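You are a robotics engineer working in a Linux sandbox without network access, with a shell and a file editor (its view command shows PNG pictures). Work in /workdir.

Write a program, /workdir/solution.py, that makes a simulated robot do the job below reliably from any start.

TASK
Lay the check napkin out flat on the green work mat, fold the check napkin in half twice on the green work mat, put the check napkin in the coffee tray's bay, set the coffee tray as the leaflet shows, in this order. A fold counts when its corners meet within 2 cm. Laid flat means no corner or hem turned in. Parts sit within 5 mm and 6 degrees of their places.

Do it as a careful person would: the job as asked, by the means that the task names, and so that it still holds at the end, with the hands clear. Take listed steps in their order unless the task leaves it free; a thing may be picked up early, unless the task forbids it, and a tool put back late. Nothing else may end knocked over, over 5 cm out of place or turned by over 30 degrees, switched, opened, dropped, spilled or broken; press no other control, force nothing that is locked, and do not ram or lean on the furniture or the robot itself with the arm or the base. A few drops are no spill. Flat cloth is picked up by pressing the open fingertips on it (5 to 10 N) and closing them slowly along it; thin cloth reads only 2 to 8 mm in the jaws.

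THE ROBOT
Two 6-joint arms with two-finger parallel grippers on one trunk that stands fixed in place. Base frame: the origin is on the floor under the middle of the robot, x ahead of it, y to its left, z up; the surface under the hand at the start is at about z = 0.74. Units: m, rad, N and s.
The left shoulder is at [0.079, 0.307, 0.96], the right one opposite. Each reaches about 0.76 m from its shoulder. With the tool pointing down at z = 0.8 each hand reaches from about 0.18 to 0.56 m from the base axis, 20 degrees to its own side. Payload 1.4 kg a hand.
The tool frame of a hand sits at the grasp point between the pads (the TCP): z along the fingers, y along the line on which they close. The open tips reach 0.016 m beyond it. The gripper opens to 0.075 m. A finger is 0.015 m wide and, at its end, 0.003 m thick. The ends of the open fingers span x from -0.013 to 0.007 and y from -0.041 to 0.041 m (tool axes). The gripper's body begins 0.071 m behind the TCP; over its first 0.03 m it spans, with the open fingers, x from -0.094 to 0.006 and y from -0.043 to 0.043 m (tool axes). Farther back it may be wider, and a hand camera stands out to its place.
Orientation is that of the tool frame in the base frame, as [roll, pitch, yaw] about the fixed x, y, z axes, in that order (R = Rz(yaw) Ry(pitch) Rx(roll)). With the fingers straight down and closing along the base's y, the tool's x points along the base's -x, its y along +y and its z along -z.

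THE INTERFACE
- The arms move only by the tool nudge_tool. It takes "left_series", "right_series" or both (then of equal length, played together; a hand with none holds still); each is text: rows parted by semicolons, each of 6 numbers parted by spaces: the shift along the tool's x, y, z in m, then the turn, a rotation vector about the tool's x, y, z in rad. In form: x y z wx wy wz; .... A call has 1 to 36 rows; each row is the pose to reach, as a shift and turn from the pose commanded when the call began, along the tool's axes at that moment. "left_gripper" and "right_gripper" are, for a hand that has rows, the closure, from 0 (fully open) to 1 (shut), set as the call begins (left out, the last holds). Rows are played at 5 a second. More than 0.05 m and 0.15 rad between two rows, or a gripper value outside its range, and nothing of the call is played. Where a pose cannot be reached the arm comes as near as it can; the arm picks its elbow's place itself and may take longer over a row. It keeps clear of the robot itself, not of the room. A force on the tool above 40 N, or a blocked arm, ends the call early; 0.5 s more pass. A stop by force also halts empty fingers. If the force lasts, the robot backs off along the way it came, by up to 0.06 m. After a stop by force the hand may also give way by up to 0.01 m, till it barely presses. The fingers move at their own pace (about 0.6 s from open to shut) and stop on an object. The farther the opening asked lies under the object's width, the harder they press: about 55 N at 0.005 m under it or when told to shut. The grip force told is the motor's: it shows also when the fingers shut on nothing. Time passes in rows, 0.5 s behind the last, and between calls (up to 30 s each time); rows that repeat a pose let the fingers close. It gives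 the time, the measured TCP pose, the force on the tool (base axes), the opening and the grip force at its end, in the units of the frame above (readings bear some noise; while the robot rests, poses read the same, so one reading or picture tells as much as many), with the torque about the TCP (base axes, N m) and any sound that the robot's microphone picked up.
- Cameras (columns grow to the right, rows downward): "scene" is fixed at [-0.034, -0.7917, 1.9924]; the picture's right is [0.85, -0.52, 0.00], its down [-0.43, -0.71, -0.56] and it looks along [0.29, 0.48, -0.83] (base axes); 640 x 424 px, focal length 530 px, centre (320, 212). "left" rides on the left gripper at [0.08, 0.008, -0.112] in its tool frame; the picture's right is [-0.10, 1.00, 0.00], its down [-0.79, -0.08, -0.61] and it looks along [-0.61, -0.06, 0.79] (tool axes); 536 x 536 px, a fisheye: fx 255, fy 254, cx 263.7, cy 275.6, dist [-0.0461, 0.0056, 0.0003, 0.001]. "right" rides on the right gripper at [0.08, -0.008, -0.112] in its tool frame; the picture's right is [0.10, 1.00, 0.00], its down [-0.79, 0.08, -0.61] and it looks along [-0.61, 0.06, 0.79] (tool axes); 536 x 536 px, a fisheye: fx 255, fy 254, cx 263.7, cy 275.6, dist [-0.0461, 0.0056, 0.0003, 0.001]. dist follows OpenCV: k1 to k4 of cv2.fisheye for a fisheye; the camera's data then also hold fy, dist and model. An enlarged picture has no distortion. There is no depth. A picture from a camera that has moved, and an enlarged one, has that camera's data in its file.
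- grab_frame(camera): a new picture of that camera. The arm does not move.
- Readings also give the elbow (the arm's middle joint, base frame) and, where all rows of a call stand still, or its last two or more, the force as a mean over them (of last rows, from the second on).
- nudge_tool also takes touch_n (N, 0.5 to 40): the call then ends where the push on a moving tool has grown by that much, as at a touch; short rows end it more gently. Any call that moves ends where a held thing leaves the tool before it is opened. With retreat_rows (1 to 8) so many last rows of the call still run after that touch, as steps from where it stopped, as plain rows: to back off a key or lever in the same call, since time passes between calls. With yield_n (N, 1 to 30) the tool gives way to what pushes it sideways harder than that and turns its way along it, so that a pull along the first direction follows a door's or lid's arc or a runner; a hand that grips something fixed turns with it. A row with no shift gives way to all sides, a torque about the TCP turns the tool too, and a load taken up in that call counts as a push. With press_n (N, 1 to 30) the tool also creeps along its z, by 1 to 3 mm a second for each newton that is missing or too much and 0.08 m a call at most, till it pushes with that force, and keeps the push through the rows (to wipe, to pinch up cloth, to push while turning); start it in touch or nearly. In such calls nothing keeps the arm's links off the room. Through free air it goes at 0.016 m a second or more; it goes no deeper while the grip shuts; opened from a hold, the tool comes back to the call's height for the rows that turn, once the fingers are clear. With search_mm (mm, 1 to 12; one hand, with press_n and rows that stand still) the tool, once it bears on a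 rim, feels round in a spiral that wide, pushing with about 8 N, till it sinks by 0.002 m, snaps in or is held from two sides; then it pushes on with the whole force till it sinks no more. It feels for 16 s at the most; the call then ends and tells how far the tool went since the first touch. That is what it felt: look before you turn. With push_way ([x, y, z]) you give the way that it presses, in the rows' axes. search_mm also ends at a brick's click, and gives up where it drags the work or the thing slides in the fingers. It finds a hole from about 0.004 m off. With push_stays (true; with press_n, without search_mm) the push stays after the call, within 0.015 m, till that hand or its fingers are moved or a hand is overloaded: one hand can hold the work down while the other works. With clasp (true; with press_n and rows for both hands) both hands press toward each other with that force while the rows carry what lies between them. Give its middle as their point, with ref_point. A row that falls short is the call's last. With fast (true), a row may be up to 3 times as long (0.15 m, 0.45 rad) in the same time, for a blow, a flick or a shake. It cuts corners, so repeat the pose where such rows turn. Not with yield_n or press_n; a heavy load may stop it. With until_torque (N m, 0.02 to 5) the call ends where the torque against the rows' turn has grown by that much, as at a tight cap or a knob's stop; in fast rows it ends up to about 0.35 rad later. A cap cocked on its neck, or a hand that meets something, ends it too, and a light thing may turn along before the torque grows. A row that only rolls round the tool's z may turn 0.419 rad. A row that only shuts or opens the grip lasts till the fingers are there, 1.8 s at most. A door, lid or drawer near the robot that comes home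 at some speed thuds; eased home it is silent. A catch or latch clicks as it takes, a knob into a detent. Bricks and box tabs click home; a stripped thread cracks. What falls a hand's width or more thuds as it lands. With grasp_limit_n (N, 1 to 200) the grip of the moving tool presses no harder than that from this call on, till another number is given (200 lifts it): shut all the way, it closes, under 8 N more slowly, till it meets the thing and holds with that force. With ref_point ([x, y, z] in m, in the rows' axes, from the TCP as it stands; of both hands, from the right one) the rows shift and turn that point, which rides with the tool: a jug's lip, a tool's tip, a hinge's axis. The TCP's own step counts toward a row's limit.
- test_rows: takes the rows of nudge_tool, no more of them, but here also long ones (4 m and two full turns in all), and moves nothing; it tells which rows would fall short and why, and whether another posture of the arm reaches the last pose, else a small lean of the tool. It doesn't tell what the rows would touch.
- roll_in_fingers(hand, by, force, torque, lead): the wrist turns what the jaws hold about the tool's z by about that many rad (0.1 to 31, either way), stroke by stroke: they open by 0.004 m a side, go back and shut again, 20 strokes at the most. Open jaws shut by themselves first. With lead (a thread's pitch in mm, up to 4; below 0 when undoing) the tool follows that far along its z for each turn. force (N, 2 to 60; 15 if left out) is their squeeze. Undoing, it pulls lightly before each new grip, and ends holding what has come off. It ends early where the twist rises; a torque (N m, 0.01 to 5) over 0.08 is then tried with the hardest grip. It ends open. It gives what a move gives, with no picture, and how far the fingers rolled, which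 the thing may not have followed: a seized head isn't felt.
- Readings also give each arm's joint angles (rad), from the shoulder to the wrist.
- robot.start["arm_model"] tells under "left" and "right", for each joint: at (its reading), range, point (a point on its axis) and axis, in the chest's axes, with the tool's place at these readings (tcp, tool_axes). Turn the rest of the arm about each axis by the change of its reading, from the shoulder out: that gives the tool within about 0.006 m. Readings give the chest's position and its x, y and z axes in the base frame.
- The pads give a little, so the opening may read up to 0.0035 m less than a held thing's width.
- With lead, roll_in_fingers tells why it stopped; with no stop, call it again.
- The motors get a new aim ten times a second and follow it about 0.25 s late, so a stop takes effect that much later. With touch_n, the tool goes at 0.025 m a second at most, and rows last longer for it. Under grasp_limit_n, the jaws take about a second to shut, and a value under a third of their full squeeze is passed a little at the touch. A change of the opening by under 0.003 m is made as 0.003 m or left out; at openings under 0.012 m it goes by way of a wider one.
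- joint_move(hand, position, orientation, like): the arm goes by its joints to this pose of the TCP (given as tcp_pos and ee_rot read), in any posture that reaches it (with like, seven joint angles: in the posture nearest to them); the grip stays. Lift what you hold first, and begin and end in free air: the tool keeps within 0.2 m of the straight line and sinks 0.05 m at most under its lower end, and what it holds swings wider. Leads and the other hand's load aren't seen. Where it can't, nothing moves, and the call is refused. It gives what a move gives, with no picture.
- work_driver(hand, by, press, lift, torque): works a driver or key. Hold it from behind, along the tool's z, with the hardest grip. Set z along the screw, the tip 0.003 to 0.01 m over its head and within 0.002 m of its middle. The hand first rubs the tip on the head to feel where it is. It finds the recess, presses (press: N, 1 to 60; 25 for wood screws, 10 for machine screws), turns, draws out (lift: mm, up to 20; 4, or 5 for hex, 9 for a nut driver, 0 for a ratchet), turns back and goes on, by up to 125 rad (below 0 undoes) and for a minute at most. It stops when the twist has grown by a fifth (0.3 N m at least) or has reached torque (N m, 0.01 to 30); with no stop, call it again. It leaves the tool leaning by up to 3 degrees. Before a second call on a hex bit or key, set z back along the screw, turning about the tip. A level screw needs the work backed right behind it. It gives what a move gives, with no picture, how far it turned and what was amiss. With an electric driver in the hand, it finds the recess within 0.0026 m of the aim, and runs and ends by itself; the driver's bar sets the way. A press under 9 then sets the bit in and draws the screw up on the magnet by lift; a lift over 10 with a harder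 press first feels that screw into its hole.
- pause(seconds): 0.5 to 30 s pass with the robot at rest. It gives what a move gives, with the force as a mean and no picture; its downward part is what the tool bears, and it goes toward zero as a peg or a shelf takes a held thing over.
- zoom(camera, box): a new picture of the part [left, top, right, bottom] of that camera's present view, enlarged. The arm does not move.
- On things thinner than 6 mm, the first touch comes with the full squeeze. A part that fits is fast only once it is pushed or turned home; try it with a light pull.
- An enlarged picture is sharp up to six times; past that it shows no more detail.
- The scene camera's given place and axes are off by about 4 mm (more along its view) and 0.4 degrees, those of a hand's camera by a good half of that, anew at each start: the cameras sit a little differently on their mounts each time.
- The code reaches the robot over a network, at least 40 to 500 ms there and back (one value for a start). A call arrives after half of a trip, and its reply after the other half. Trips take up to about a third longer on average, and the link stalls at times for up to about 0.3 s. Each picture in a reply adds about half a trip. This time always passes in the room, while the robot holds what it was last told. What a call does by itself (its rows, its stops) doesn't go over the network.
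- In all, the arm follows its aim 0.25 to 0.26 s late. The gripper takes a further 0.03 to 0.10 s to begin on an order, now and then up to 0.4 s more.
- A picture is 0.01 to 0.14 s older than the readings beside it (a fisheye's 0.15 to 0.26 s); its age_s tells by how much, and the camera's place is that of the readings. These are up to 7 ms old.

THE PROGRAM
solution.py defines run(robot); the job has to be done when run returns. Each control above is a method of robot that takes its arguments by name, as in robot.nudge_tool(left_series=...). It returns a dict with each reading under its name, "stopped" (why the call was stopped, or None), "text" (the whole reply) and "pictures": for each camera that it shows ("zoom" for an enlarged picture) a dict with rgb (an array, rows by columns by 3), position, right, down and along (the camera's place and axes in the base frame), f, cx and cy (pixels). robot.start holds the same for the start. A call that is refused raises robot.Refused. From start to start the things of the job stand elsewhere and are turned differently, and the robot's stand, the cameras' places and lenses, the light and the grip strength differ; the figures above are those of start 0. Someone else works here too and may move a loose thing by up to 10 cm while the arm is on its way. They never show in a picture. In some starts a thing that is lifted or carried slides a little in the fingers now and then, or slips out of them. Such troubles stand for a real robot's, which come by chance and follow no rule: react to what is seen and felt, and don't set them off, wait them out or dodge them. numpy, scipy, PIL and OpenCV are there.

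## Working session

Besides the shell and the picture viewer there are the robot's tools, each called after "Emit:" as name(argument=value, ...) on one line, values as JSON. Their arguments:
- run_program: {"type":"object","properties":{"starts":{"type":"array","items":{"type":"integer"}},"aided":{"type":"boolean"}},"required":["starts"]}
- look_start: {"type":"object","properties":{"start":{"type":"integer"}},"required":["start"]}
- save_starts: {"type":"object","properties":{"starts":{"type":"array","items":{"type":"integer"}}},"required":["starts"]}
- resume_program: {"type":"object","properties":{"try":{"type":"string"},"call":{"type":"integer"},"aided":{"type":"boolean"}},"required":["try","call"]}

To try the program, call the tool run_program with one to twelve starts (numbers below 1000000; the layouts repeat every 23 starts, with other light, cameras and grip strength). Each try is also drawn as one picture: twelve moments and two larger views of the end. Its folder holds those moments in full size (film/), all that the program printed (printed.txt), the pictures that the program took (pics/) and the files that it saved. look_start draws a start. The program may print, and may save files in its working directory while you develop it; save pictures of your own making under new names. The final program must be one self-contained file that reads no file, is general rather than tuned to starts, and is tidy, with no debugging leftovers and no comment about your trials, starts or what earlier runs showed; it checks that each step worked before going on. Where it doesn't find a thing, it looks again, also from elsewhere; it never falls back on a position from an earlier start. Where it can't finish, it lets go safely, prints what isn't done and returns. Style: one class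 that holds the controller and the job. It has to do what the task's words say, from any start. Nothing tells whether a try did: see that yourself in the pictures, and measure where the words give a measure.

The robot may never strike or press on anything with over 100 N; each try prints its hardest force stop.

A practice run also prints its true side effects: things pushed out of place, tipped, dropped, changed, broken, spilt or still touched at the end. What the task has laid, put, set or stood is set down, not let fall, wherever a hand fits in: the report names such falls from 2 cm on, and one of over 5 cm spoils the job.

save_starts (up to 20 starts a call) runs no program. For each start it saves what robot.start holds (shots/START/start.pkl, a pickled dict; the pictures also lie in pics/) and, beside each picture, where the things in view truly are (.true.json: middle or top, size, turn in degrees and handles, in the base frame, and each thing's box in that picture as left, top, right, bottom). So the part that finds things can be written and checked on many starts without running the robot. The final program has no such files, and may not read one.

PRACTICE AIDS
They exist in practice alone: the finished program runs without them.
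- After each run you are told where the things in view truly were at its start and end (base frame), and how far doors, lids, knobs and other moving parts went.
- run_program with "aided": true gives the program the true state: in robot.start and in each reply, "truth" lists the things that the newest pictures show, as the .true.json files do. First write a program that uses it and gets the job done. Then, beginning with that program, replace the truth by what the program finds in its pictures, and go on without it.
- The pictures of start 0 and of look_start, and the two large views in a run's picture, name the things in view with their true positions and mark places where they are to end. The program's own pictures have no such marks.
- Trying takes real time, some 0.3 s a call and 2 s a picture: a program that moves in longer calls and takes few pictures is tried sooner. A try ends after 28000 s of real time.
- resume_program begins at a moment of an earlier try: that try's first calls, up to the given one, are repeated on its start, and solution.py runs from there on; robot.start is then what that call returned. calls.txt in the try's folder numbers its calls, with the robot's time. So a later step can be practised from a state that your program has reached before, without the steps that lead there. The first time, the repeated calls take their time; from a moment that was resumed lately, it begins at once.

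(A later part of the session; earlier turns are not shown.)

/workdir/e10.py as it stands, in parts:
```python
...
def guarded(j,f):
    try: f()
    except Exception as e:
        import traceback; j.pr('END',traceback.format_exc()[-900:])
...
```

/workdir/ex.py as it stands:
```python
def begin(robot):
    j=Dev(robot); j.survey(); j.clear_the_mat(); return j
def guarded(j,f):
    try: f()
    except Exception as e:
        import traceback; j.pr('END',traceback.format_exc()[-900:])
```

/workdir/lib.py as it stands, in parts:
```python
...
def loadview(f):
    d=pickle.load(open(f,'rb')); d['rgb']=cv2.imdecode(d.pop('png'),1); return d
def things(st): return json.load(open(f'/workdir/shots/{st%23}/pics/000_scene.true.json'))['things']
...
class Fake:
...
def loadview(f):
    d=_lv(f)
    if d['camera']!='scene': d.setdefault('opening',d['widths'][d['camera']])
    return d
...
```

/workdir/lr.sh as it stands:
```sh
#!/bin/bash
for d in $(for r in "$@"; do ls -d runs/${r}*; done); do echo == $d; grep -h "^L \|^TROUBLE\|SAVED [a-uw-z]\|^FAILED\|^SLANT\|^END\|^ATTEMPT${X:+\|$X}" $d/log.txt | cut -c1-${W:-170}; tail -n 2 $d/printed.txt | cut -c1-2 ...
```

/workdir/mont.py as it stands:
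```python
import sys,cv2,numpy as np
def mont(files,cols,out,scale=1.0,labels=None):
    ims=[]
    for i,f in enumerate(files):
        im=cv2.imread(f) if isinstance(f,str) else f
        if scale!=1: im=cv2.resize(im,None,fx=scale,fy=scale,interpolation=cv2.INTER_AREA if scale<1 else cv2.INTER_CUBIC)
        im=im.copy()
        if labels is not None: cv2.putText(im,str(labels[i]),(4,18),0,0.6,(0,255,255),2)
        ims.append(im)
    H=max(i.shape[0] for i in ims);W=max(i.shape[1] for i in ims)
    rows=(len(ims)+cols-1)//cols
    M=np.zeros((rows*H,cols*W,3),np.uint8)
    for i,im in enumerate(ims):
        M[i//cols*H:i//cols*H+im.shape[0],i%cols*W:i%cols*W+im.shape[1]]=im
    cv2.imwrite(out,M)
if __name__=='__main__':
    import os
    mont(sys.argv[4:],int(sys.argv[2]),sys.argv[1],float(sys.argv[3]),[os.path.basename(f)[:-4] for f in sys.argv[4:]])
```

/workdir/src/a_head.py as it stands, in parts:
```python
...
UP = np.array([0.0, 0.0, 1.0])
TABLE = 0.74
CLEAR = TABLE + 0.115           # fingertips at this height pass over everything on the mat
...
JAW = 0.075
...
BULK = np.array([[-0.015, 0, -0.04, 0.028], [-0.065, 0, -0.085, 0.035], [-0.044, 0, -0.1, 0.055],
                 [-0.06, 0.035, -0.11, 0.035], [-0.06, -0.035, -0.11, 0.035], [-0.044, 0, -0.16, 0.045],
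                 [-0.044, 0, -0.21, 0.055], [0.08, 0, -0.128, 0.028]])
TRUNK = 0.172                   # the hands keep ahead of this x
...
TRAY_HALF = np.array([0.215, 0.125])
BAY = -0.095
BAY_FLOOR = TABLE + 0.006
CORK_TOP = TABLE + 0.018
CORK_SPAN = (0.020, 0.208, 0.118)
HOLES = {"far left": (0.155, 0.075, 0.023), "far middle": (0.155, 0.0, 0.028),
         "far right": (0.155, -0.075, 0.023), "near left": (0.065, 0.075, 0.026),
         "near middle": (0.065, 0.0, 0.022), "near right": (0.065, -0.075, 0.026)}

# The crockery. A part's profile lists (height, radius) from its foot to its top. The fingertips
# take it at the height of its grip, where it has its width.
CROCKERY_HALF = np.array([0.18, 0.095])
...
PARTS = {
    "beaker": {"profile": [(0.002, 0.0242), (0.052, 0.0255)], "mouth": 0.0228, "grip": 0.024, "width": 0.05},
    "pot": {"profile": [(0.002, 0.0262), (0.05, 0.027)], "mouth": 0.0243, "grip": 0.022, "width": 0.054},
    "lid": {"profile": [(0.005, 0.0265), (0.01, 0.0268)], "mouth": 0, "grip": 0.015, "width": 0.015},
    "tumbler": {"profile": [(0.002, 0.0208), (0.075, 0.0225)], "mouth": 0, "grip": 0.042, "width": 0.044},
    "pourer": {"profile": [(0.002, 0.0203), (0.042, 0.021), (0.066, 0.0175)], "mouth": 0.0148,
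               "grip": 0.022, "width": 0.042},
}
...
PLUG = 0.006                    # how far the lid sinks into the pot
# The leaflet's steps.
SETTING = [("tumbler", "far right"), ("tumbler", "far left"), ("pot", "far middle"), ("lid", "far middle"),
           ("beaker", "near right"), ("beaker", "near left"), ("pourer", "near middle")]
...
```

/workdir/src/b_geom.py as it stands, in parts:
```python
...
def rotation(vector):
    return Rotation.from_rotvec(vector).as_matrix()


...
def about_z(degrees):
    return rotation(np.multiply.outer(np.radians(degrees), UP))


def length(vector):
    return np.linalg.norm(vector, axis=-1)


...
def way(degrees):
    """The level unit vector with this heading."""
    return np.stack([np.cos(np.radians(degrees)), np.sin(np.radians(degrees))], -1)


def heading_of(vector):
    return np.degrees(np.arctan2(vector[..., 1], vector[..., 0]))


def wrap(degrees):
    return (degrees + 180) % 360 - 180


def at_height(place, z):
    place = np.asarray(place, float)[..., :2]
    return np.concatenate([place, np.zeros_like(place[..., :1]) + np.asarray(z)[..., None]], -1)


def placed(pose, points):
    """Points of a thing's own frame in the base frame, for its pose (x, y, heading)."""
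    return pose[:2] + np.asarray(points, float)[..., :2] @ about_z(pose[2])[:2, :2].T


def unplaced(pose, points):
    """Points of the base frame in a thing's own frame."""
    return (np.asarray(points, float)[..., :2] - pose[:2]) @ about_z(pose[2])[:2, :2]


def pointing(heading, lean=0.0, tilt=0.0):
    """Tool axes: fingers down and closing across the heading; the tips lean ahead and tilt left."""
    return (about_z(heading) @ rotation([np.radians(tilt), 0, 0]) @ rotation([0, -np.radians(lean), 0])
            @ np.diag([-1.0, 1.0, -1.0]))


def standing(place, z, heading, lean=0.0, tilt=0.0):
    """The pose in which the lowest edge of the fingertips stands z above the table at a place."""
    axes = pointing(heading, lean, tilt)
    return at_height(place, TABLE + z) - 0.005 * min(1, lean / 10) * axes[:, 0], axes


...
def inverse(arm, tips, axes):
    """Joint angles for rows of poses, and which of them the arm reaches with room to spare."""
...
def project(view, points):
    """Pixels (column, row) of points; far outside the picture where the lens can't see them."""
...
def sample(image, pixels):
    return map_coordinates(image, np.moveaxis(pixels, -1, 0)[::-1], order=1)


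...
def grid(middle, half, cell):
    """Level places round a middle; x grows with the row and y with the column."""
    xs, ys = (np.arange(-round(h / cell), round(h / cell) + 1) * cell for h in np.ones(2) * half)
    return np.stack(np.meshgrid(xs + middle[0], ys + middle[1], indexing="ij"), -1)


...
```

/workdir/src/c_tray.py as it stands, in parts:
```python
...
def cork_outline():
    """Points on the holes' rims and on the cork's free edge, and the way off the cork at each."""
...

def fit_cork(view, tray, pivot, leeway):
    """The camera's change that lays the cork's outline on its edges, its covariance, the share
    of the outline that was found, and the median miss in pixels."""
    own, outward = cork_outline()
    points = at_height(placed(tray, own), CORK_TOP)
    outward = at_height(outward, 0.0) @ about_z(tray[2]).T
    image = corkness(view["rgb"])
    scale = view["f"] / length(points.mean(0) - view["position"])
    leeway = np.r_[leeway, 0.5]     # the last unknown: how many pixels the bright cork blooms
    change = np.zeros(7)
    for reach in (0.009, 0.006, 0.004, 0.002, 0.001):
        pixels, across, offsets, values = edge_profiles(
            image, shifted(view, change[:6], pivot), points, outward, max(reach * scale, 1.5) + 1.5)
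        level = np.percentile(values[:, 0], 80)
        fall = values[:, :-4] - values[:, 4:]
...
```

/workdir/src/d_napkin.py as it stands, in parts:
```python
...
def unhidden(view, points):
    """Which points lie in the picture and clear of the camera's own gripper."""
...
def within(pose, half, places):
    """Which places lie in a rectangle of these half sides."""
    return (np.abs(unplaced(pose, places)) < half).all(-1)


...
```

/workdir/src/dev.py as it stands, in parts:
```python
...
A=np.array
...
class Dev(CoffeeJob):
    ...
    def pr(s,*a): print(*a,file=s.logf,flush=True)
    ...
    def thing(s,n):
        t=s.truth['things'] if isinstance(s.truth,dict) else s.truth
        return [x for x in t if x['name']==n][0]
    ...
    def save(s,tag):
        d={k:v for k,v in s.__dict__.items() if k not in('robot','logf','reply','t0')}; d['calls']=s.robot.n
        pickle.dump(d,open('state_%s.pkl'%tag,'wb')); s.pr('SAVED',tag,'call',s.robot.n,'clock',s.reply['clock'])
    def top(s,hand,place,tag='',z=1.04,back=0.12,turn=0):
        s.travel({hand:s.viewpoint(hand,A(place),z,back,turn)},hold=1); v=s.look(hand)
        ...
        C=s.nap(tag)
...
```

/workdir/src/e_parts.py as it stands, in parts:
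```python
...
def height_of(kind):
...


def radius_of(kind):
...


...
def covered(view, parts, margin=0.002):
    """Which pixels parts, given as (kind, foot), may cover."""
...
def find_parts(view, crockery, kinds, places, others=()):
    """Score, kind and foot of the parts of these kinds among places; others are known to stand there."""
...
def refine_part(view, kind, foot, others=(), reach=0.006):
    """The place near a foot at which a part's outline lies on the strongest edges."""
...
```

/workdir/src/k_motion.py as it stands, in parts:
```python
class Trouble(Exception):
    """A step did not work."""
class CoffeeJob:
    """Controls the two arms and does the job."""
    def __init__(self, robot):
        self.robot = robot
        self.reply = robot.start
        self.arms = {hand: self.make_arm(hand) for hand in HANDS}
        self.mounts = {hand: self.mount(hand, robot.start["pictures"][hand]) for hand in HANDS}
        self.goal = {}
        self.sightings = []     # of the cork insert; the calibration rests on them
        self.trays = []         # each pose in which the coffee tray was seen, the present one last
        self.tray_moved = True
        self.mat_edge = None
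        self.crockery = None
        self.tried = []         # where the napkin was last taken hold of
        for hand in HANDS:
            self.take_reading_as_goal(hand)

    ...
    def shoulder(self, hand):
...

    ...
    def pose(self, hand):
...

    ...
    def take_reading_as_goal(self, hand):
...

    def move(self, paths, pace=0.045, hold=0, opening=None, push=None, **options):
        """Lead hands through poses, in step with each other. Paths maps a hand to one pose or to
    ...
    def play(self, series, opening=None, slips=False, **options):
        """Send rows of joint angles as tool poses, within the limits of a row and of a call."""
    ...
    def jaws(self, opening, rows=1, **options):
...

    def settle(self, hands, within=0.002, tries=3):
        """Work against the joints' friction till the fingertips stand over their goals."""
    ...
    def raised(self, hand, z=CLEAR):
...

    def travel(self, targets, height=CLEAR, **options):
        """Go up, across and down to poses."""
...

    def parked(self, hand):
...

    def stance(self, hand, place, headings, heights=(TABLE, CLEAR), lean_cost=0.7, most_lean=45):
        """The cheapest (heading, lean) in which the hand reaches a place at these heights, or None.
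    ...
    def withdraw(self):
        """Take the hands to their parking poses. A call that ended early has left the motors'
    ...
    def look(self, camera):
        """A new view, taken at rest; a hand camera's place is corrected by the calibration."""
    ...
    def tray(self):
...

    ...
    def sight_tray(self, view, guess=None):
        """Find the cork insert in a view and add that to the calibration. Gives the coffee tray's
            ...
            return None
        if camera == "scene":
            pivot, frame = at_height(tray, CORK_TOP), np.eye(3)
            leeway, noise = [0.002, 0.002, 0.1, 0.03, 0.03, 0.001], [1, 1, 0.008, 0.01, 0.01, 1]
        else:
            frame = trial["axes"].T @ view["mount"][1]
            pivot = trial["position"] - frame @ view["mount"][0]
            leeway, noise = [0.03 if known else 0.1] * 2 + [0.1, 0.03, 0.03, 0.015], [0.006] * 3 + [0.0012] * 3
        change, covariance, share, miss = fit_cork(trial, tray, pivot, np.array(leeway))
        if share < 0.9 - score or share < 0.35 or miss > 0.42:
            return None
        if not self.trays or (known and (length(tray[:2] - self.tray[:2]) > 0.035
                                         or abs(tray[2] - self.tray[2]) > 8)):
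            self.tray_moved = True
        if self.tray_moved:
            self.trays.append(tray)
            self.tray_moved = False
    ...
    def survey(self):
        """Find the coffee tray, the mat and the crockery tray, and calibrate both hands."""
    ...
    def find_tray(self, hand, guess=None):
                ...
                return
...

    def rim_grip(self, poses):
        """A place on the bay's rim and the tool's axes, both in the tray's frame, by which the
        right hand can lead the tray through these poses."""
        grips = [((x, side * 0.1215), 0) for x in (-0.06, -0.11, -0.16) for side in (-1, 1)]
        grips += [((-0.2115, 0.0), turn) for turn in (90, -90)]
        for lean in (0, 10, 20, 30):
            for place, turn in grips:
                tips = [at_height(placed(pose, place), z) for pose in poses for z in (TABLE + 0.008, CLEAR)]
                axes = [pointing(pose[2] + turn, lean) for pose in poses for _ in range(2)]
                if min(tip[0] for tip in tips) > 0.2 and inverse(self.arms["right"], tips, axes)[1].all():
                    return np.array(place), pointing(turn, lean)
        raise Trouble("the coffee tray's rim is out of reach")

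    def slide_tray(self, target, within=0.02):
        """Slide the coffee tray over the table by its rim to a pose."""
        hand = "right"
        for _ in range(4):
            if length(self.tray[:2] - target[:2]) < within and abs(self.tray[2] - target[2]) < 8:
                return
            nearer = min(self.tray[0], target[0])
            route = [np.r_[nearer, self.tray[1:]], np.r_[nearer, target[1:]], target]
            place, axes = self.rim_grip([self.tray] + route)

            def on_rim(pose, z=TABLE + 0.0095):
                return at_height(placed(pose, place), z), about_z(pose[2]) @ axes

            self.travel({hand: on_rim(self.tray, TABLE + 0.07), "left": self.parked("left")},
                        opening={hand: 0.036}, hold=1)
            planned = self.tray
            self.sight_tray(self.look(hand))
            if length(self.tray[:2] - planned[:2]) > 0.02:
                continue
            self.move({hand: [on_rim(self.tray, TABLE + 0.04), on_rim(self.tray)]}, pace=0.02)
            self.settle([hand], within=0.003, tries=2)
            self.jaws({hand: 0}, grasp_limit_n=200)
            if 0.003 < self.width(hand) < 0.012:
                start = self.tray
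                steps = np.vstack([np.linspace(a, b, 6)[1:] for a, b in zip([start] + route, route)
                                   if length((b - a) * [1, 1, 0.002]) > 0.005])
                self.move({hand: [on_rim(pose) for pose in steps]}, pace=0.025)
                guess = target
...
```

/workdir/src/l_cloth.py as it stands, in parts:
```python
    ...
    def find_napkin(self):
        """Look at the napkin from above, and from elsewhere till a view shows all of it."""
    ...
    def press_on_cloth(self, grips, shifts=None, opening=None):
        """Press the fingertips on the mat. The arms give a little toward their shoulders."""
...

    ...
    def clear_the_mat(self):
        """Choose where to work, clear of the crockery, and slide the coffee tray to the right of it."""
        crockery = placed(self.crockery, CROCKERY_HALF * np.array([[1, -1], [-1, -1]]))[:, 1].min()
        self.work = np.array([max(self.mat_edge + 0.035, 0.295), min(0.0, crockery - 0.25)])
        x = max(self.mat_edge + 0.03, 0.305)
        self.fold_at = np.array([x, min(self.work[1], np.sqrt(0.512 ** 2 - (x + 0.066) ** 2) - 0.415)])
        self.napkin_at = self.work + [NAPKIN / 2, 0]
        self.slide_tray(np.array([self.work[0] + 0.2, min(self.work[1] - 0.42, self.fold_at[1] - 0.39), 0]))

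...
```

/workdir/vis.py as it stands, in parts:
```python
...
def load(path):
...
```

```bash
cd /workdir && python3 - <<'E'
s=open('src/a_head.py').read()
s=s.replace('"grip": 0.024','"grip": 0.038').replace('"mouth": 0.0243, "grip": 0.022','"mouth": 0.0243, "grip": 0.037').replace('"grip": 0.015','"grip": 0.023').replace('"grip": 0.042','"grip": 0.054').replace('"grip": 0.022, "width": 0.042','"grip": 0.036, "width": 0.042')
s=s.replace('''The fingertips
# take it at the height of its grip''','''The pads
# take it at the height of its grip''')
s=s.replace('CORK_TOP = TABLE + 0.018\n','CORK_TOP = TABLE + 0.018\nRIM = np.array([0.2115, 0.1215])   # from the middle to the rim\'s crest\n')
open('src/a_head.py','w').write(s)

s=open('src/c_tray.py').read()
s=s.replace('''def fit_cork(view, tray, pivot, leeway):
    """The camera's change that lays the cork's outline on its edges, its covariance, the share
    of the outline that was found, and the median miss in pixels."""
    own, outward = cork_outline()
    points = at_height(placed(tray, own), CORK_TOP)
    outward = at_height(outward, 0.0) @ about_z(tray[2]).T
''','''def fit_cork(view, tray, pivot, leeway, parts=()):
    """The camera's change that lays the cork's outline on its edges, its covariance, the share
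    of the outline that was found, and the median miss in pixels. Parts hide some of it."""
    own, outward = cork_outline()
    points = at_height(placed(tray, own), CORK_TOP)
    outward = at_height(outward, 0.0) @ about_z(tray[2]).T
    if parts:
        shown = unhidden(view, points) & (sample(covered(view, parts) * 1.0, project(view, points)) == 0)
        points, outward = points[shown], outward[shown]
        if shown.sum() < 20:
            return np.zeros(6), np.eye(6), 0.0, np.inf
''')
open('src/c_tray.py','w').write(s)

s=open('src/k_motion.py').read()
a=s.index('    def rim_grip')
s=s[:a]+'''    def rim_grip(self, poses):
        """A place on the bay's rim and the tool's axes, both in the tray's frame, by which the
        right hand can lead the tray through these poses."""
        grips = [((x, side * RIM[1]), 0) for x in (-0.06, -0.11, -0.16) for side in (-1, 1)]
        grips.insert(0 if abs(poses[0][2] - poses[-1][2]) > 45 else len(grips), ((-RIM[0], 0.0), -90))
        for lean in (0, 10, 20, 30):
            for place, turn in grips:
                tips = [at_height(placed(pose, place), z) for pose in poses for z in (TABLE + 0.008, CLEAR)]
                axes = [pointing(pose[2] + turn, lean) for pose in poses for _ in range(2)]
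                if min(tip[0] for tip in tips) > 0.2 and inverse(self.arms["right"], tips, axes)[1].all():
                    return np.array(place), pointing(turn, lean)
        raise Trouble("the coffee tray's rim is out of reach")

    def route_to(self, target):
        """Poses of the coffee tray on a way that keeps it clear of what stands farther back. It
        makes a quarter turn on the right, about the end of its bay."""
        if abs(target[2] - self.tray[2]) > 45:
            stops = [[max(target, self.tray, key=lambda pose: pose[2])[0], -0.31, 90]]
        else:
            nearer = min(self.tray[0], target[0])
            stops = [[nearer, *self.tray[1:]], [nearer, *target[1:]]]
        ends = [np.r_[placed(np.array(pose), [-RIM[0], 0]), pose[2]] for pose in (self.tray, *stops, target)]
        steps = np.vstack([np.linspace(a, b, 7)[1:] for a, b in zip(ends, ends[1:])
                           if length((b - a) * [1, 1, 0.002]) > 0.005])
        return [np.r_[placed(end, [RIM[0], 0]), end[2]] for end in steps]

    def slide_tray(self, target, within=0.02):
        """Slide the coffee tray over the table by its rim to a pose."""
        hand = "right"
        for _ in range(5):
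            if length(self.tray[:2] - target[:2]) < within and abs(self.tray[2] - target[2]) < 8:
                return
            route = self.route_to(target)
            place, axes = self.rim_grip([self.tray] + route)

            def on_rim(pose, z=TABLE + 0.0095):
                return at_height(placed(pose, place), z), about_z(pose[2]) @ axes

            self.travel({hand: on_rim(self.tray, TABLE + 0.07), "left": self.parked("left")},
                        opening={hand: 0.036}, hold=1)
            planned = self.tray
            self.sight_tray(self.look(hand))
            if length(self.tray[:2] - planned[:2]) > 0.02:
                continue
            self.move({hand: [on_rim(self.tray, TABLE + 0.04), on_rim(self.tray)]}, pace=0.02)
            self.settle([hand], within=0.003, tries=2)
            self.jaws({hand: 0}, grasp_limit_n=200)
            if 0.003 < self.width(hand) < 0.012:
                self.move({hand: [on_rim(pose) for pose in route]}, pace=0.025)
                guess = target
            else:
                guess = self.tray
            self.jaws({hand: 0.03})
            self.tray_moved = True
            self.find_tray(hand, guess)
        raise Trouble("the coffee tray doesn't go where it should")
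'''
s=s.replace('''        self.tried = []         # where the napkin was last taken hold of
''','''        self.tried = []         # where the napkin was last taken hold of
        self.done = 0           # how many of the leaflet's steps
''')
s=s.replace('''        change, covariance, share, miss = fit_cork(trial, tray, pivot, np.array(leeway))''','''        change, covariance, share, miss = fit_cork(trial, tray, pivot, np.array(leeway), self.set_parts(tray))''')
open('src/k_motion.py','w').write(s)

s=open('src/l_cloth.py').read()
s=s.replace('''        self.slide_tray(np.array([self.work[0] + 0.2, min(self.work[1] - 0.42, self.fold_at[1] - 0.39), 0]))''','''        self.aside = np.array([min(self.work[0] + 0.2, self.mat_edge + 0.28),
                               min(self.work[1] - 0.42, self.fold_at[1] - 0.39), 0])
        self.beside = np.array([max(self.mat_edge + 0.14, 0.34), min(crockery - 0.24, 0.05), 90])
        self.home = self.tray
        self.slide_tray(self.aside)''')
open('src/l_cloth.py','w').write(s)

s=open('src/e_parts.py').read()
s+='''

def seat_of(tray, kind, hole):
    """Where a part's foot belongs."""
    return at_height(placed(tray, HOLES[hole]), BAY_FLOOR + (height_of("pot") - PLUG) * (kind == "lid"))


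def gripping(kind, foot, heading, lean):
    """The pose in which the pads lie on both sides of a part's axis."""
    axes, grip = pointing(heading, lean), PARTS[kind]["grip"]
    return foot + grip * UP + axes @ [0.003, 0, min(0.014, height_of(kind) - grip + 0.002)], axes


def hand_balls(opening):
    """As BULK, but with the fingers' plates in detail."""
    plates = [[x, side * (opening / 2 + 0.003), -back, 0.004] for side in (-1, 1)
              for back in (0.003, 0.015, 0.03, 0.045, 0.06)
              for x in np.linspace(0.003, -0.009 - 0.93 * back, 2 + int(back / 0.012))]
    return np.vstack([BULK[1:], plates])


def room_among(parts, points, radii):
    """For rows of balls, how far they stay from parts."""
    gaps = [np.ones(points.shape[:-1])]
    for kind, foot in parts:
        beyond = [length(points[..., :2] - foot[:2]) - radius_of(kind), points[..., 2] - foot[2] - height_of(kind)]
        gaps.append(np.hypot(*np.maximum(beyond, 0)))
    return (np.min(gaps, 0) - radii).min(-1)
'''
open('src/e_parts.py','w').write(s)
E
cat > src/m_parts.py <<'E'

    # ------------------------------------------------------------ setting the crockery

    def set_parts(self, tray=None):
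        """Kind and foot of the parts that stand in the coffee tray."""
        return [(kind, seat_of(self.tray if tray is None else tray, kind, hole)) for kind, hole in SETTING[:self.done]]

    def room_for_hand(self, poses, opening, parts):
        """How far the left hand stays from parts, the trunk and the leaflet, in each of these poses."""
        tips, axes = map(np.array, zip(*poses))
        balls = hand_balls(opening)
        points = tips[:, None] + balls[:, :3] @ axes.transpose(0, 2, 1)
        leaflet = 0.19 + 0.2 * (points[..., 2] - TABLE) - unplaced(self.crockery, points)[..., 0]
        walls = (np.minimum(points[..., 0] - TRUNK + 0.015, leaflet) - balls[:, 3]).min(1)
        return np.minimum(walls, room_among(parts, points, balls[:, 3]))

    def plan_grip(self, kind, foot, seat, others):
        """The lean in which to handle a part, and the headings in which to take and to set it."""
        arm, width = self.arms["left"], PARTS[kind]["width"]
        leans, turns = np.arange(0, 46, 5), np.arange(-100, 101, 10)
        merits, headings = [], []
        for place, opening in ((foot, width + TAKE_GAP), (seat, width + SET_GAP)):
            headings.append(heading_of(place[:2] - self.shoulder("left")) + turns)
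            poses = [gripping(kind, place, heading, lean) for lean in leans for heading in headings[-1]]
            tips, axes = map(np.array, zip(*poses))
            reached = inverse(arm, tips - 0.01 * UP, axes)[1] & inverse(arm, at_height(tips, TABLE + 0.155), axes)[1]
            room = self.room_for_hand(poses, opening, [part for part in others if length(part[1][:2] - place[:2]) > 0.01])
            merit = np.where(reached & (room > 0.001), np.log(np.clip(room, 0.001, 0.014)), -np.inf)
            merits.append(merit.reshape(len(leans), -1) - 0.003 * np.abs(turns))
        total = merits[0].max(1) + merits[1].max(1) - 0.012 * leans
        best = total.argmax()
        if np.isinf(total[best]):
            raise Trouble(f"the hand can't get at the {kind}")
        self.pr("PLAN", kind, leans[best], [(round(h[m[best].argmax()]), turns[m[best].argmax()], round(1000 * np.exp(m[best].max() + 0.003 * abs(turns[m[best].argmax()])))) for h, m in zip(headings, merits)])
        return leans[best], *(heading[merit[best].argmax()] for heading, merit in zip(headings, merits))

    def take_part(self, kind, foot, heading, lean, others):
        """Look closely at a part and grip it. Gives the way from the fingertips to its foot, in
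        the tool's axes."""
        hand, width = "left", PARTS[kind]["width"]
        tip, axes = gripping(kind, foot, heading, lean)
        self.travel({hand: (at_height(tip, TABLE + 0.105), axes)}, opening={hand: JAW}, hold=1)
        view = self.look(hand)
        foot = self.closer(view, kind, foot, others)
        tip, axes = gripping(kind, foot, heading, lean)
        self.move({hand: [(at_height(tip, TABLE + 0.1), axes), (tip, axes)]}, pace=0.02, opening={hand: width + TAKE_GAP})
        self.settle([hand], within=0.0015)
        self.jaws({hand: 0}, grasp_limit_n=GRIP_FORCE)
        self.pr("GRIP", kind, self.width(hand))
        if abs(self.width(hand) - width + 0.001) > 0.005:
            raise Trouble(f"the {kind} isn't in the jaws")
        tip, axes = self.pose(hand)
        self.goal[hand] = tip, axes
        return (foot - tip) @ axes * [1, 0, 1]

    def closer(self, view, kind, foot, others):
        places = grid(foot, 0.02, 0.002).reshape(-1, 2)
        found = find_parts(view, self.crockery, [kind], places, others)
        if not found or found[0][0] < 0.3:
            raise Trouble(f"the {kind} has moved")
        return refine_part(view, kind, found[0][2], others)

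    def carry_part(self, kind, offset, seat, heading, others):
        """Carry the part in the jaws over its seat, as low as the others allow."""
        hand = "left"
        tip, axes = self.goal[hand]
        foot = tip + axes @ offset
        shares = np.linspace(0, 1, 25)
        turned = about_z(shares * wrap(heading - heading_of(axes[:, 1]) + 90)) @ axes
        ring = at_height(radius_of(kind) * way(np.arange(0, 360, 20)), 0.0)
        for z in np.arange(max(seat[2], BAY_FLOOR) + 0.027, TABLE + 0.11, 0.005):
            feet = at_height(foot + shares[:, None] * (seat - foot), z)
            poses = list(zip(feet - turned @ offset, turned))
            room = np.minimum(room_among(others, feet[:, None] + ring, 0), self.room_for_hand(poses, self.width(hand), others))
            if room.min() > min(0.013, room[0], room[-1]) - 0.001 and room.min() > 0.009:
                break
        self.pr("CARRY", kind, round(z - TABLE, 3), room.min().round(3))
        self.move({hand: poses[0]}, pace=0.015)
        self.move({hand: poses[3::3]}, pace=0.03, hold=1)

    def sight_seat(self, kind, hole, offset):
        """Where the left hand's camera sees the seat of the part in the jaws."""
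        view = self.look("left")
        tip, axes = view["hand"]
        parts = self.set_parts() + [(kind, tip + axes @ offset)]
        change, _, share, miss = fit_cork(view, self.tray, tip, np.array([0.012, 0.012, 0.03, 0.008, 0.008, 0.004]), parts)
        seat = seat_of(self.tray, kind, hole)
        seen = tip + (seat - change[3:] - tip) @ rotation(change[:3])
        self.pr("SEAT", kind, "share %.2f miss %.2f" % (share, miss), (1000 * (seen - seat)).round(1), np.degrees(change[:3]).round(1))
        if share < 0.4 or miss > 0.5:
            raise Trouble("the coffee tray has moved")
        return at_height(seen, seat[2])

    def seat_part(self, kind, offset, seat):
        """Lower the part in the jaws into its seat, feeling round for it where it bears on the rim."""
        hand, depth = "left", PLUG if kind == "lid" else CORK_TOP - BAY_FLOOR
        axes = self.goal[hand][1]

        def miss():
            tip, now = self.pose(hand)
            return tip + now @ offset - seat

        self.move({hand: (seat + (depth + 0.006) * UP - axes @ offset, axes)}, pace=0.015)
        self.settle([hand], within=0.0008, tries=4)
        self.note("over", kind, miss())
        self.move({hand: (seat - axes @ offset, axes)}, pace=0.005, push={hand: -2.5 * UP})
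        self.note("down", kind, miss())
        if miss()[2] > 0.45 * depth:
            self.play({hand: [self.arms[hand]["sent"]] * 2}, press_n=8, search_mm=6, push_way=list(-UP @ self.arms[hand]["aim"][1]))
            self.pr("SEARCH", self.reply["text"][:400].replace("\n", " "))
            self.note("search", kind, miss())
            self.take_reading_as_goal(hand)

    def set_part(self):
        """Do the leaflet's next step."""
        hand, (kind, hole) = "left", SETTING[self.done]
        loose = self.survey_parts()
        foot = min((foot for found, foot in loose if found == kind), key=lambda foot: foot[1])
        others = [part for part in loose if part[1] is not foot] + self.set_parts()
        seat = seat_of(self.tray, kind, hole)
        lean, take, put = self.plan_grip(kind, foot, seat, others)
        offset = self.take_part(kind, foot, take, lean, others)
        self.carry_part(kind, offset, seat, put, others)
        self.seat_part(kind, offset, self.sight_seat(kind, hole, offset))
        self.jaws({hand: PARTS[kind]["width"] + SET_GAP})
        self.move({hand: self.raised(hand)}, pace=0.025, hold=1)
        self.done += 1
        self.look(hand)
        self.note("set", kind, np.zeros(3))
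E
python3 - <<'E'
s=open('/workdir/src/a_head.py').read()
s=s.replace("# The leaflet's steps.","""TAKE_GAP = 0.02                 # how much wider than a part the jaws are as they come down on it
SET_GAP = 0.011                 # and as they leave it
GRIP_FORCE = 20
# The leaflet's steps.""")
open('/workdir/src/a_head.py','w').write(s)
E
cat >> src/dev.py <<'E'
def truth_parts(t):
    t=t['things'] if isinstance(t,dict) else t
    return [(x['name'].split()[-1],A([*x['centre'][:2],x['foot_top_z'][0]]),x) for x in t if x['name'].split()[-1] in PARTS]
def note(j,tag,kind,miss):
    out=''
    if j.truth:
        try:
            k=j.thing('coffee tray'); T=A([*k['centre'][:2],k['yaw']+90]); seat=seat_of(T,*SETTING[j.done-(tag=='set')])
            p,x=min([(p,x) for kk,p,x in truth_parts(j.truth) if kk==kind],key=lambda r:length(r[0]-seat)); out='true %s tilt %s'%((1000*(p-seat)).round(0),x['tilt'])
        except Exception as e: out=repr(e)
    j.pr('N',tag,kind,(1000*miss).round(1),out,'F',j.reply['left_contact_force'],'w',j.width('left'))
Dev.note=note
E
cat > e.py <<'E'
class Exp(Dev):
    def survey_parts(j):
        hand='left'; c=j.crockery
        for u,v,z,turn in ((-.03,0,.17,0),(-.09,-.1,.16,30),(-.09,.1,.16,-30),(-.12,0,.2,0))[:4 if j.done==0 else 2][:0 if j.done in(1,3,5) else 9] or ((-.09,.1,.16,-30),):
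            p=placed(c,[u,v]); st=j.stance(hand,p,[(c[2]+turn,0)],(TABLE+z,))
            if st is None: j.pr('no stance',u,v); continue
            j.travel({hand:standing(p,z,*st),'right':j.parked('right')},opening={hand:JAW},hold=1); j.look(hand)
        T=[(k,p) for k,p,x in truth_parts(j.truth) if not within(j.tray,TRAY_HALF,p)]
        return T
    def closer(j,view,kind,foot,others):
        try: r=CoffeeJob.closer(j,view,kind,foot,others)
        except Trouble as e: j.pr('CLOSE FAILED',e); r=foot
        j.pr('CLOSE',kind,(1000*(r-foot)).round(1)); return r if length(r-foot)<.008 else foot
    def sight_seat(j,kind,hole,offset):
        try: return CoffeeJob.sight_seat(j,kind,hole,offset)
        except Trouble as e: j.pr('SEAT FAILED',e); return seat_of(j.tray,kind,hole)
def crude(j):
    n=j.find_napkin(); h='right'; p=n['places'][np.unravel_index(n['depth'].argmax(),n['depth'].shape)]
    st=j.stance(h,p,[(0,0),(30,5),(-30,5)]); j.travel({h:standing(p,.09,*st)},opening={h:.07}); j.press_on_cloth({h:(p,*st)}); j.jaws({h:0},grasp_limit_n=200)
    b=placed(j.tray,[BAY+.01,0]); j.move({h:[standing(p,.3,*st),standing(b,.3,0,10),standing(b+[.03,.03],.2,0,10),standing(b+[.02,-.04],.12,0,10),standing(b,.05,0,10)]},pace=.04,slips=True); j.jaws({h:.05}); j.move({h:j.raised(h)})
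def run(robot):
    j=Exp(robot)
    def f():
        j.survey(); j.clear_the_mat(); crude(j); j.top('right',placed(j.tray,[BAY,0]),'bay'); j.save('bay')
        j.slide_tray(j.beside); j.save('beside')
        while j.done<7: j.set_part(); j.save('p%d'%j.done)
        j.slide_tray(j.aside); j.slide_tray(j.home); j.withdraw()
    guarded(j,f)
E
cat ex.py e.py > e10.py; ./mk.sh e10.py
cat > t48.py <<'E'
from lib import *
import time
for st in range(23):
    j=CoffeeJob(Fake(st)); j.pr=lambda *a:out.append(a); out=[]
    t=things(st); k=thing(t,'coffee tray'); c=thing(t,'crockery tray'); j.trays=[A([*k['centre'][:2],k['yaw']+90])]; j.crockery=A([*c['centre'][:2],c['yaw']+90]); j.mat_edge=json.load(open('edges.json'))[str(st)]
    def slide(target):
        r=j.route_to(target)
        try: g=j.rim_grip([j.tray]+r); log.append('%s/%d'%(g[0].round(2).tolist(),round(np.degrees(np.arccos(-g[1][2,2])))))
        except Trouble as e: log.append('FAIL')
        j.trays.append(target)
    log=[]; j.slide_tray=slide; j.clear_the_mat(); slide(j.beside)
    loose=[(x['name'].split()[-1],A([*x['centre'][:2],x['foot_top_z'][0]])) for x in t if x['name'].split()[-1] in PARTS]; s=''; t0=time.time()
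    for j.done,(kind,hole) in enumerate(SETTING):
        foot=min((f for kk,f in loose if kk==kind),key=lambda f:f[1]); loose=[p for p in loose if p[1] is not foot]
        try: j.plan_grip(kind,foot,seat_of(j.tray,kind,hole),loose+j.set_parts()); o=out[-1]; s+=' %s%d:%d/%d,%d/%d'%(kind[0],o[2],*o[3][0][1:],*o[3][1][1:])
        except Trouble: s+=' %s:FAIL'%kind
    slide(j.aside); slide(j.home)
    print(st,s,'%.1f'%(time.time()-t0),*(log if 'FAIL' in log or st<4 else []))
E
python3 t48.py
```

```text
0  t20:0/14,0/14 t5:0/14,0/14 p0:0/14,-60/13 l5:0/14,0/14 b20:0/14,0/14 b0:0/14,0/14 p5:0/14,30/14 0.6 [-0.06, 0.12]/0 [-0.21, 0.0]/0 [-0.21, 0.0]/0 [-0.06, 0.12]/0
1  t25:0/14,0/14 t10:0/14,0/14 p0:0/14,-70/13 l5:0/14,0/14 b10:0/14,0/14 b0:0/14,0/14 p5:0/14,30/14 0.5 [-0.06, -0.12]/0 [-0.21, 0.0]/0 [-0.21, 0.0]/0 [-0.06, -0.12]/0
2  t30:0/14,0/14 t10:0/14,0/14 p0:0/14,-50/13 l0:-30/14,0/14 b20:0/14,0/14 b0:0/14,0/14 p10:0/14,30/14 0.5 [-0.06, 0.12]/0 [-0.21, 0.0]/0 [-0.21, 0.0]/0 [-0.06, 0.12]/0
3  t15:0/14,0/14 t0:0/14,0/14 p20:0/14,10/14 l5:0/14,0/14 b5:0/14,0/14 b0:0/14,0/14 p0:0/14,40/14 0.5 [-0.06, -0.12]/0 [-0.21, 0.0]/0 [-0.21, 0.0]/0 [-0.06, -0.12]/0
4  t30:0/14,0/14 t15:0/14,0/14 p20:0/14,0/14 l5:-10/14,0/14 b5:0/14,0/14 b0:0/14,0/14 p10:0/14,20/14 0.5
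5  t15:0/14,0/14 t5:0/14,-10/14 p20:0/14,0/14 l5:0/14,0/14 b0:40/14,0/14 b0:0/14,0/14 p0:0/14,30/14 0.5
6  t30:0/14,0/14 t10:0/14,0/14 p0:0/14,-50/13 l0:-20/14,0/14 b25:0/14,20/14 b5:0/14,0/14 p15:0/14,30/14 0.9
7  t15:0/14,0/14 t5:0/14,-10/14 p20:0/14,0/14 l5:-10/14,0/14 b5:0/14,0/14 b0:0/14,0/14 p0:0/14,30/14 0.9
8  t20:0/14,0/14 t5:0/14,0/14 p0:0/14,-70/13 l5:0/14,0/14 b5:-10/14,0/14 b0:0/14,0/14 p5:0/14,20/14 0.7
9  t25:0/14,0/14 t10:0/14,0/14 p0:0/14,-70/13 l5:-10/14,0/14 b10:0/14,0/14 b0:0/14,0/14 p5:0/14,20/14 0.5
10  t35:0/14,0/14 t25:0/14,0/14 p20:0/14,0/14 l5:-10/14,0/14 b15:0/14,0/14 b0:0/14,0/14 p20:0/14,0/14 0.5
11  t25:0/14,0/14 t15:0/14,0/14 p20:0/14,0/14 l0:20/14,0/14 b10:0/14,0/14 b0:0/14,0/14 p10:0/14,20/14 0.5
12  t15:0/14,0/14 t0:0/14,-10/14 p0:0/14,-70/13 l0:-60/14,0/14 b5:0/14,0/14 b0:20/14,0/14 p0:0/14,30/14 0.6
13  t25:0/14,0/14 t5:0/14,0/14 p20:0/14,0/14 l5:0/14,0/14 b15:0/14,0/14 b0:0/14,0/14 p5:0/14,20/14 0.9
14  t30:0/14,0/14 t20:0/14,0/14 p20:0/14,0/14 l5:0/14,0/14 b15:0/14,0/14 b0:0/14,0/14 p15:0/14,10/14 0.9
15  t20:0/14,0/14 t5:0/14,0/14 p20:0/14,0/14 l5:0/14,0/14 b5:0/14,0/14 b0:0/14,0/14 p5:0/14,20/14 0.9
16  t25:0/14,0/14 t15:0/14,0/14 p20:0/14,0/14 l5:10/14,0/14 b5:-10/14,0/14 b0:0/14,0/14 p10:0/14,20/14 0.7
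17  t20:0/14,0/14 t0:0/14,0/14 p0:0/14,-60/13 l0:-30/14,0/14 b20:0/14,0/14 b0:0/14,0/14 p5:0/14,30/14 0.5
18  t30:0/14,0/14 t15:0/14,0/14 p0:0/14,-70/13 l5:0/14,0/14 b20:0/14,0/14 b0:0/14,0/14 p10:0/14,20/14 0.5
19  t25:0/14,0/14 t5:0/14,0/14 p0:0/14,-70/13 l5:0/14,0/14 b5:0/14,0/14 b0:0/14,0/14 p5:0/14,20/14 0.6
20  t20:0/14,0/14 t5:0/14,0/14 p0:0/14,-60/13 l5:0/14,0/14 b15:0/14,0/14 b0:0/14,0/14 p5:0/14,30/14 0.9
21  t25:0/14,0/14 t15:0/14,0/14 p20:0/14,0/14 l5:-10/14,0/14 b5:0/14,0/14 b0:0/14,0/14 p10:0/14,20/14 0.9
22  t25:0/14,0/14 t10:0/14,0/14 p20:0/14,0/14 l5:0/14,0/14 b5:10/14,0/14 b0:0/14,0/14 p5:0/14,20/14 0.9
```

Emit:
run_program(starts=[6], aided=true)

```text
start 6: the program ran to its end; ended at 134 s after 80 calls; force stops 0; side effects: ct glass0 is still touched; picture: runs/091_start6/film.png
truly, at the start (base frame, m): check napkin middle [0.481, -0.065, 0.763], its own corners [[0.52, 0.063, 0.743], [0.489, -0.054, 0.74], [0.372, -0.16, 0.741], [0.527, -0.074, 0.751]], 20% lying open; green work mat top [0.52, -0.05, 0.74], turned 0.0 degrees; coffee tray's bay top [0.478, -0.372, 0.746], turned -104.0 degrees; coffee tray middle [0.57, -0.395, 0.75], turned -104.0 degrees; blue coffee beaker middle [0.364, 0.262, 0.771], turned -82.0 degrees; blue coffee beaker middle [0.459, 0.189, 0.771], turned -82.0 degrees; cream pourer middle [0.543, 0.2, 0.778], turned -82.0 degrees; small tumbler middle [0.532, 0.285, 0.782], turned -82.0 degrees; small tumbler middle [0.628, 0.212, 0.782], turned -82.0 degrees; yellow sugar pot middle [0.448, 0.273, 0.77], turned -82.0 degrees; sugar pot lid middle [0.375, 0.178, 0.759], turned -82.0 degrees; crockery tray middle [0.496, 0.237, 0.746], turned -82.0 degrees
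truly, at the end (base frame, m): check napkin middle [0.407, -0.211, 0.763], its own corners [[0.368, -0.261, 0.747], [0.395, -0.169, 0.747], [0.425, -0.276, 0.747], [0.436, -0.185, 0.795]], 19% lying open; green work mat top [0.52, -0.05, 0.74], turned 0.0 degrees; coffee tray's bay top [0.389, -0.219, 0.746], turned 0.0 degrees; coffee tray middle [0.388, -0.124, 0.75], turned 0.0 degrees; blue coffee beaker middle [0.364, 0.262, 0.771], turned -82.0 degrees; blue coffee beaker middle [0.459, 0.189, 0.771], turned -82.0 degrees; cream pourer middle [0.543, 0.2, 0.778], turned -82.0 degrees; small tumbler middle [0.306, 0.038, 0.788], turned -123.0 degrees; small tumbler middle [0.463, 0.031, 0.783], turned -106.0 degrees; yellow sugar pot middle [0.448, 0.273, 0.77], turned -82.0 degrees; sugar pot lid middle [0.375, 0.178, 0.759], turned -82.0 degrees; crockery tray middle [0.496, 0.237, 0.746], turned -82.0 degrees
```

```bash
cd /workdir; X='^N \|^PLAN\|^CLOSE\|^GRIP\|^SEA\|^CARRY\|^no st\|Error\|line ' W=200 ./lr.sh 091
```

```text
== runs/091_start6
SAVED bay call 32 clock 58.2
SAVED beside call 41 clock 75.7
PLAN tumbler 25 [(-9, np.int64(0), 14), (-34, np.int64(0), 14)]
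CLOSE tumbler [1.6 3.7 0. ]
GRIP tumbler 0.0435
CARRY tumbler 0.078 0.012
SEAT tumbler share 0.98 miss 0.23 [ 6.3 -1.1 -1.2] [ 0.1 -0.1  0. ]
N over tumbler [ 0.2  0.3 19.2] true [ 2. -1. 17.] tilt 0 F [0.9, -0.8, -1.6] w 0.0435
N down tumbler [-3.7  0.6 -0.6] true [0. 0. 0.] tilt 0 F [-1.2, 0.1, 7.5] w 0.0435
N set tumbler [0. 0. 0.] true [0. 0. 0.] tilt 0 F [0.3, 0.0, -1.3] w 0.0545
SAVED p1 call 65 clock 109.8
PLAN tumbler 5 [(-2, np.int64(0), 14), (-47, np.int64(0), 14)]
CLOSE tumbler [-0.5  1.5  0. ]
GRIP tumbler 0.0448
CARRY tumbler 0.073 0.016
SEAT tumbler share 0.95 miss 0.20 [ 4.8 -1.4 -2.7] [ 0.3 -0.1  0.1]
N over tumbler [ 0.3 -0.4 18.6] true [ 2. -1. 16.] tilt 1 F [0.6, -0.3, -2.1] w 0.0448
N down tumbler [ 1.7 -1.7 11.3] true [ 4. -3. 10.] tilt 3 F [-1.3, 0.4, 10.7] w 0.0448
TROUBLE stopped in row 2 (left hand): it sank and bears again, or is held from two sides; the commanded pose is now the measured one []
END ne)
  File "solution.py", line 1646, in set_part
  File "solution.py", line 1631, in seat_part
  File "solution.py", line 1675, in play
  File "solution.py", line 844, in play
```

```bash
cd /workdir && sed -n '/SAVED p1/,$p' runs/091_start6/log.txt | cut -c1-210; tail -n 4 runs/091_start6/calls.txt | cut -c1-700; grep view runs/091_start6/log.txt | tail -n 14 | tr '\n' ' '; cat > vs.py <<'E'
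from lib import *
import sys,os
cols=int(sys.argv[1]); ims=[];L=[]
for a in sys.argv[2:]:
    r,vs=a.split(':'); d=glob.glob('runs/'+r+'*')[0]
    for n in vs.split(','):
        v=loadview('%s/view%03d.pkl'%(d,int(n))); ims.append(np.ascontiguousarray(v['rgb'][::-1,::-1,::-1])); L.append(r+':'+n)
mont(ims,cols,'v/a.png',float(os.environ.get('K',.7)),L)
E
python3 vs.py 4 091:13,14,15,16,17,18,19,20,21,22,23
```

```text
SAVED p1 call 65 clock 109.8
  survey_parts<set_part c66 t 113.0 176 l [0.388 0.326 0.9  ] err [-2.  2. -0.] F [-1.3, 0.2, 0.0] w 0.0751 0.1
  survey_parts<set_part c66 t 113.0 176 r [ 0.254 -0.44   0.967] err [-2. -3. -3.] F [0.3, 0.8, -0.3] w 0.0297 0.1
  view 20 left survey_parts
PLAN tumbler 5 [(-2, np.int64(0), 14), (-47, np.int64(0), 14)]
  take_part<set_part c68 t 115.4 179 l [0.528 0.285 0.844] err [-2.  0. -1.] F [-1.2, 0.4, 0.2] w 0.0751 0.1
  view 21 left take_part
CLOSE tumbler [-0.5  1.5  0. ]
  take_part<set_part c70 t 117.0 181 l [0.53  0.286 0.786] err [ 1. -0.  2.] F [-0.2, 0.0, 0.9] w 0.064 0.0
  jaws<take_part c71 t 118.9 182 l [0.529 0.287 0.783] err [-1.  0. -2.] F [-1.8, -0.9, 1.7] w 0.0448 19.8
GRIP tumbler 0.0448
CARRY tumbler 0.073 0.016
  carry_part<set_part c72 t 120.7 184 l [0.528 0.287 0.847] err [-1.  1. -4.] F [-2.5, -0.2, -1.5] w 0.0448 19.3
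  carry_part<set_part c73 t 124.7 187 l [0.308 0.032 0.85 ] err [-1. -1. -0.] F [-0.7, 0.5, -1.1] w 0.0448 19.8
  view 22 left sight_seat
SEAT tumbler share 0.95 miss 0.20 [ 4.8 -1.4 -2.7] [ 0.3 -0.1  0.1]
  seat_part<set_part c75 t 126.4 190 l [0.313 0.032 0.8  ] err [-1.  0. -2.] F [-1.0, 0.5, -0.6] w 0.0448 20.1
  settle<seat_part c76 t 127.2 191 l [0.313 0.033 0.799] err [-1.  1. -3.] F [0.8, -0.7, -1.5] w 0.0448 19.3
  settle<seat_part c77 t 128.0 191 l [0.312 0.034 0.8  ] err [-2.  2. -2.] F [-0.5, 0.2, -1.0] w 0.0448 19.7
  settle<seat_part c78 t 128.8 192 l [0.314 0.031 0.802] err [ 0. -0.  1.] F [0.6, -0.3, -2.1] w 0.0448 19.6
N over tumbler [ 0.3 -0.4 18.6] true [ 2. -1. 16.] tilt 1 F [0.6, -0.3, -2.1] w 0.0448
  seat_part<set_part c79 t 130.7 193 l [0.316 0.03  0.795] err [ 1. -1. 11.] F [-1.3, 0.4, 10.7] w 0.0448 19.1
N down tumbler [ 1.7 -1.7 11.3] true [ 4. -3. 10.] tilt 3 F [-1.3, 0.4, 10.7] w 0.0448
TROUBLE stopped in row 2 (left hand): it sank and bears again, or is held from two sides; the commanded pose is now the measured one []
  seat_part<set_part c80 t 134.0 197 l [0.299 0.045 0.786] err [0. 0. 0.] F [0.6, 0.3, -0.4] w 0.0437 18.6
END ne)
                    ~~~~~~~~~~^^
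  File "solution.py", line 1646, in set_part
    self.seat_part(kind, offset, self.sight_seat(kind, hole, offset))
    ~~~~~~~~~~~~~~^^^^^^^^^^^^^^^^^^^^^^^^^^^^^^^^^^^^^^^^^^^^^^^^^^^
  File "solution.py", line 1631, in seat_part
    self.play({hand: [self.arms[hand]["sent"]] * 2}, press_n=8, search_mm=6, push_way=list(-UP @ self.arms[hand]["aim"][1]))
    ~~~~~~~~~^^^^^^^^^^^^^^^^^^^^^^^^^^^^^^^^^^^^^^^^^^^^^^^^^^^^^^^^^^^^^^^^^^^^^^^^^^^^^^^^^^^^^^^^^^^^^^^^^^^^^^^^^^^^^^^
  File "solution.py", line 1675, in play
    try: CoffeeJob.play(s,series,opening,**o)
         ~~~~~~~~~~~~~~^^^^^^^^^^^^^^^^^^^^^^
  File "solution.py", line 844, in play
    raise Trouble(self.reply["stopped"] or "an arm fell short")
<run_path>.Trouble: stopped in row 2 (left hand): it sank and bears again, or is held from two sides; the commanded pose is now the measured one

77 128.0 s nudge_tool
78 128.8 s nudge_tool
79 130.7 s nudge_tool
80 134.0 s nudge_tool
  view 9 right find_napkin   view 10 right top   view 11 right slide_tray   view 12 right find_tray   view 13 left survey_parts   view 14 left survey_parts   view 15 left survey_parts   view 16 left survey_parts   view 17 left take_part   view 18 left sight_seat   view 19 left set_part   view 20 left survey_parts   view 21 left take_part   view 22 left sight_seat Traceback (most recent call last):
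  File "/workdir/vs.py", line 7, in <module>
    v=loadview('%s/view%03d.pkl'%(d,int(n))); ims.append(np.ascontiguousarray(v['rgb'][::-1,::-1,::-1])); L.append(r+':'+n)
  File "/workdir/lib.py", line 18, in loadview
    d=_lv(f)
  File "/workdir/lib.py", line 8, in loadview
    d=pickle.load(open(f,'rb')); d['rgb']=cv2.imdecode(d.pop('png'),1); return d
                  ~~~~^^^^^^^^
FileNotFoundError: [Errno 2] No such file or directory: 'runs/091_start6/view023.pkl'
```

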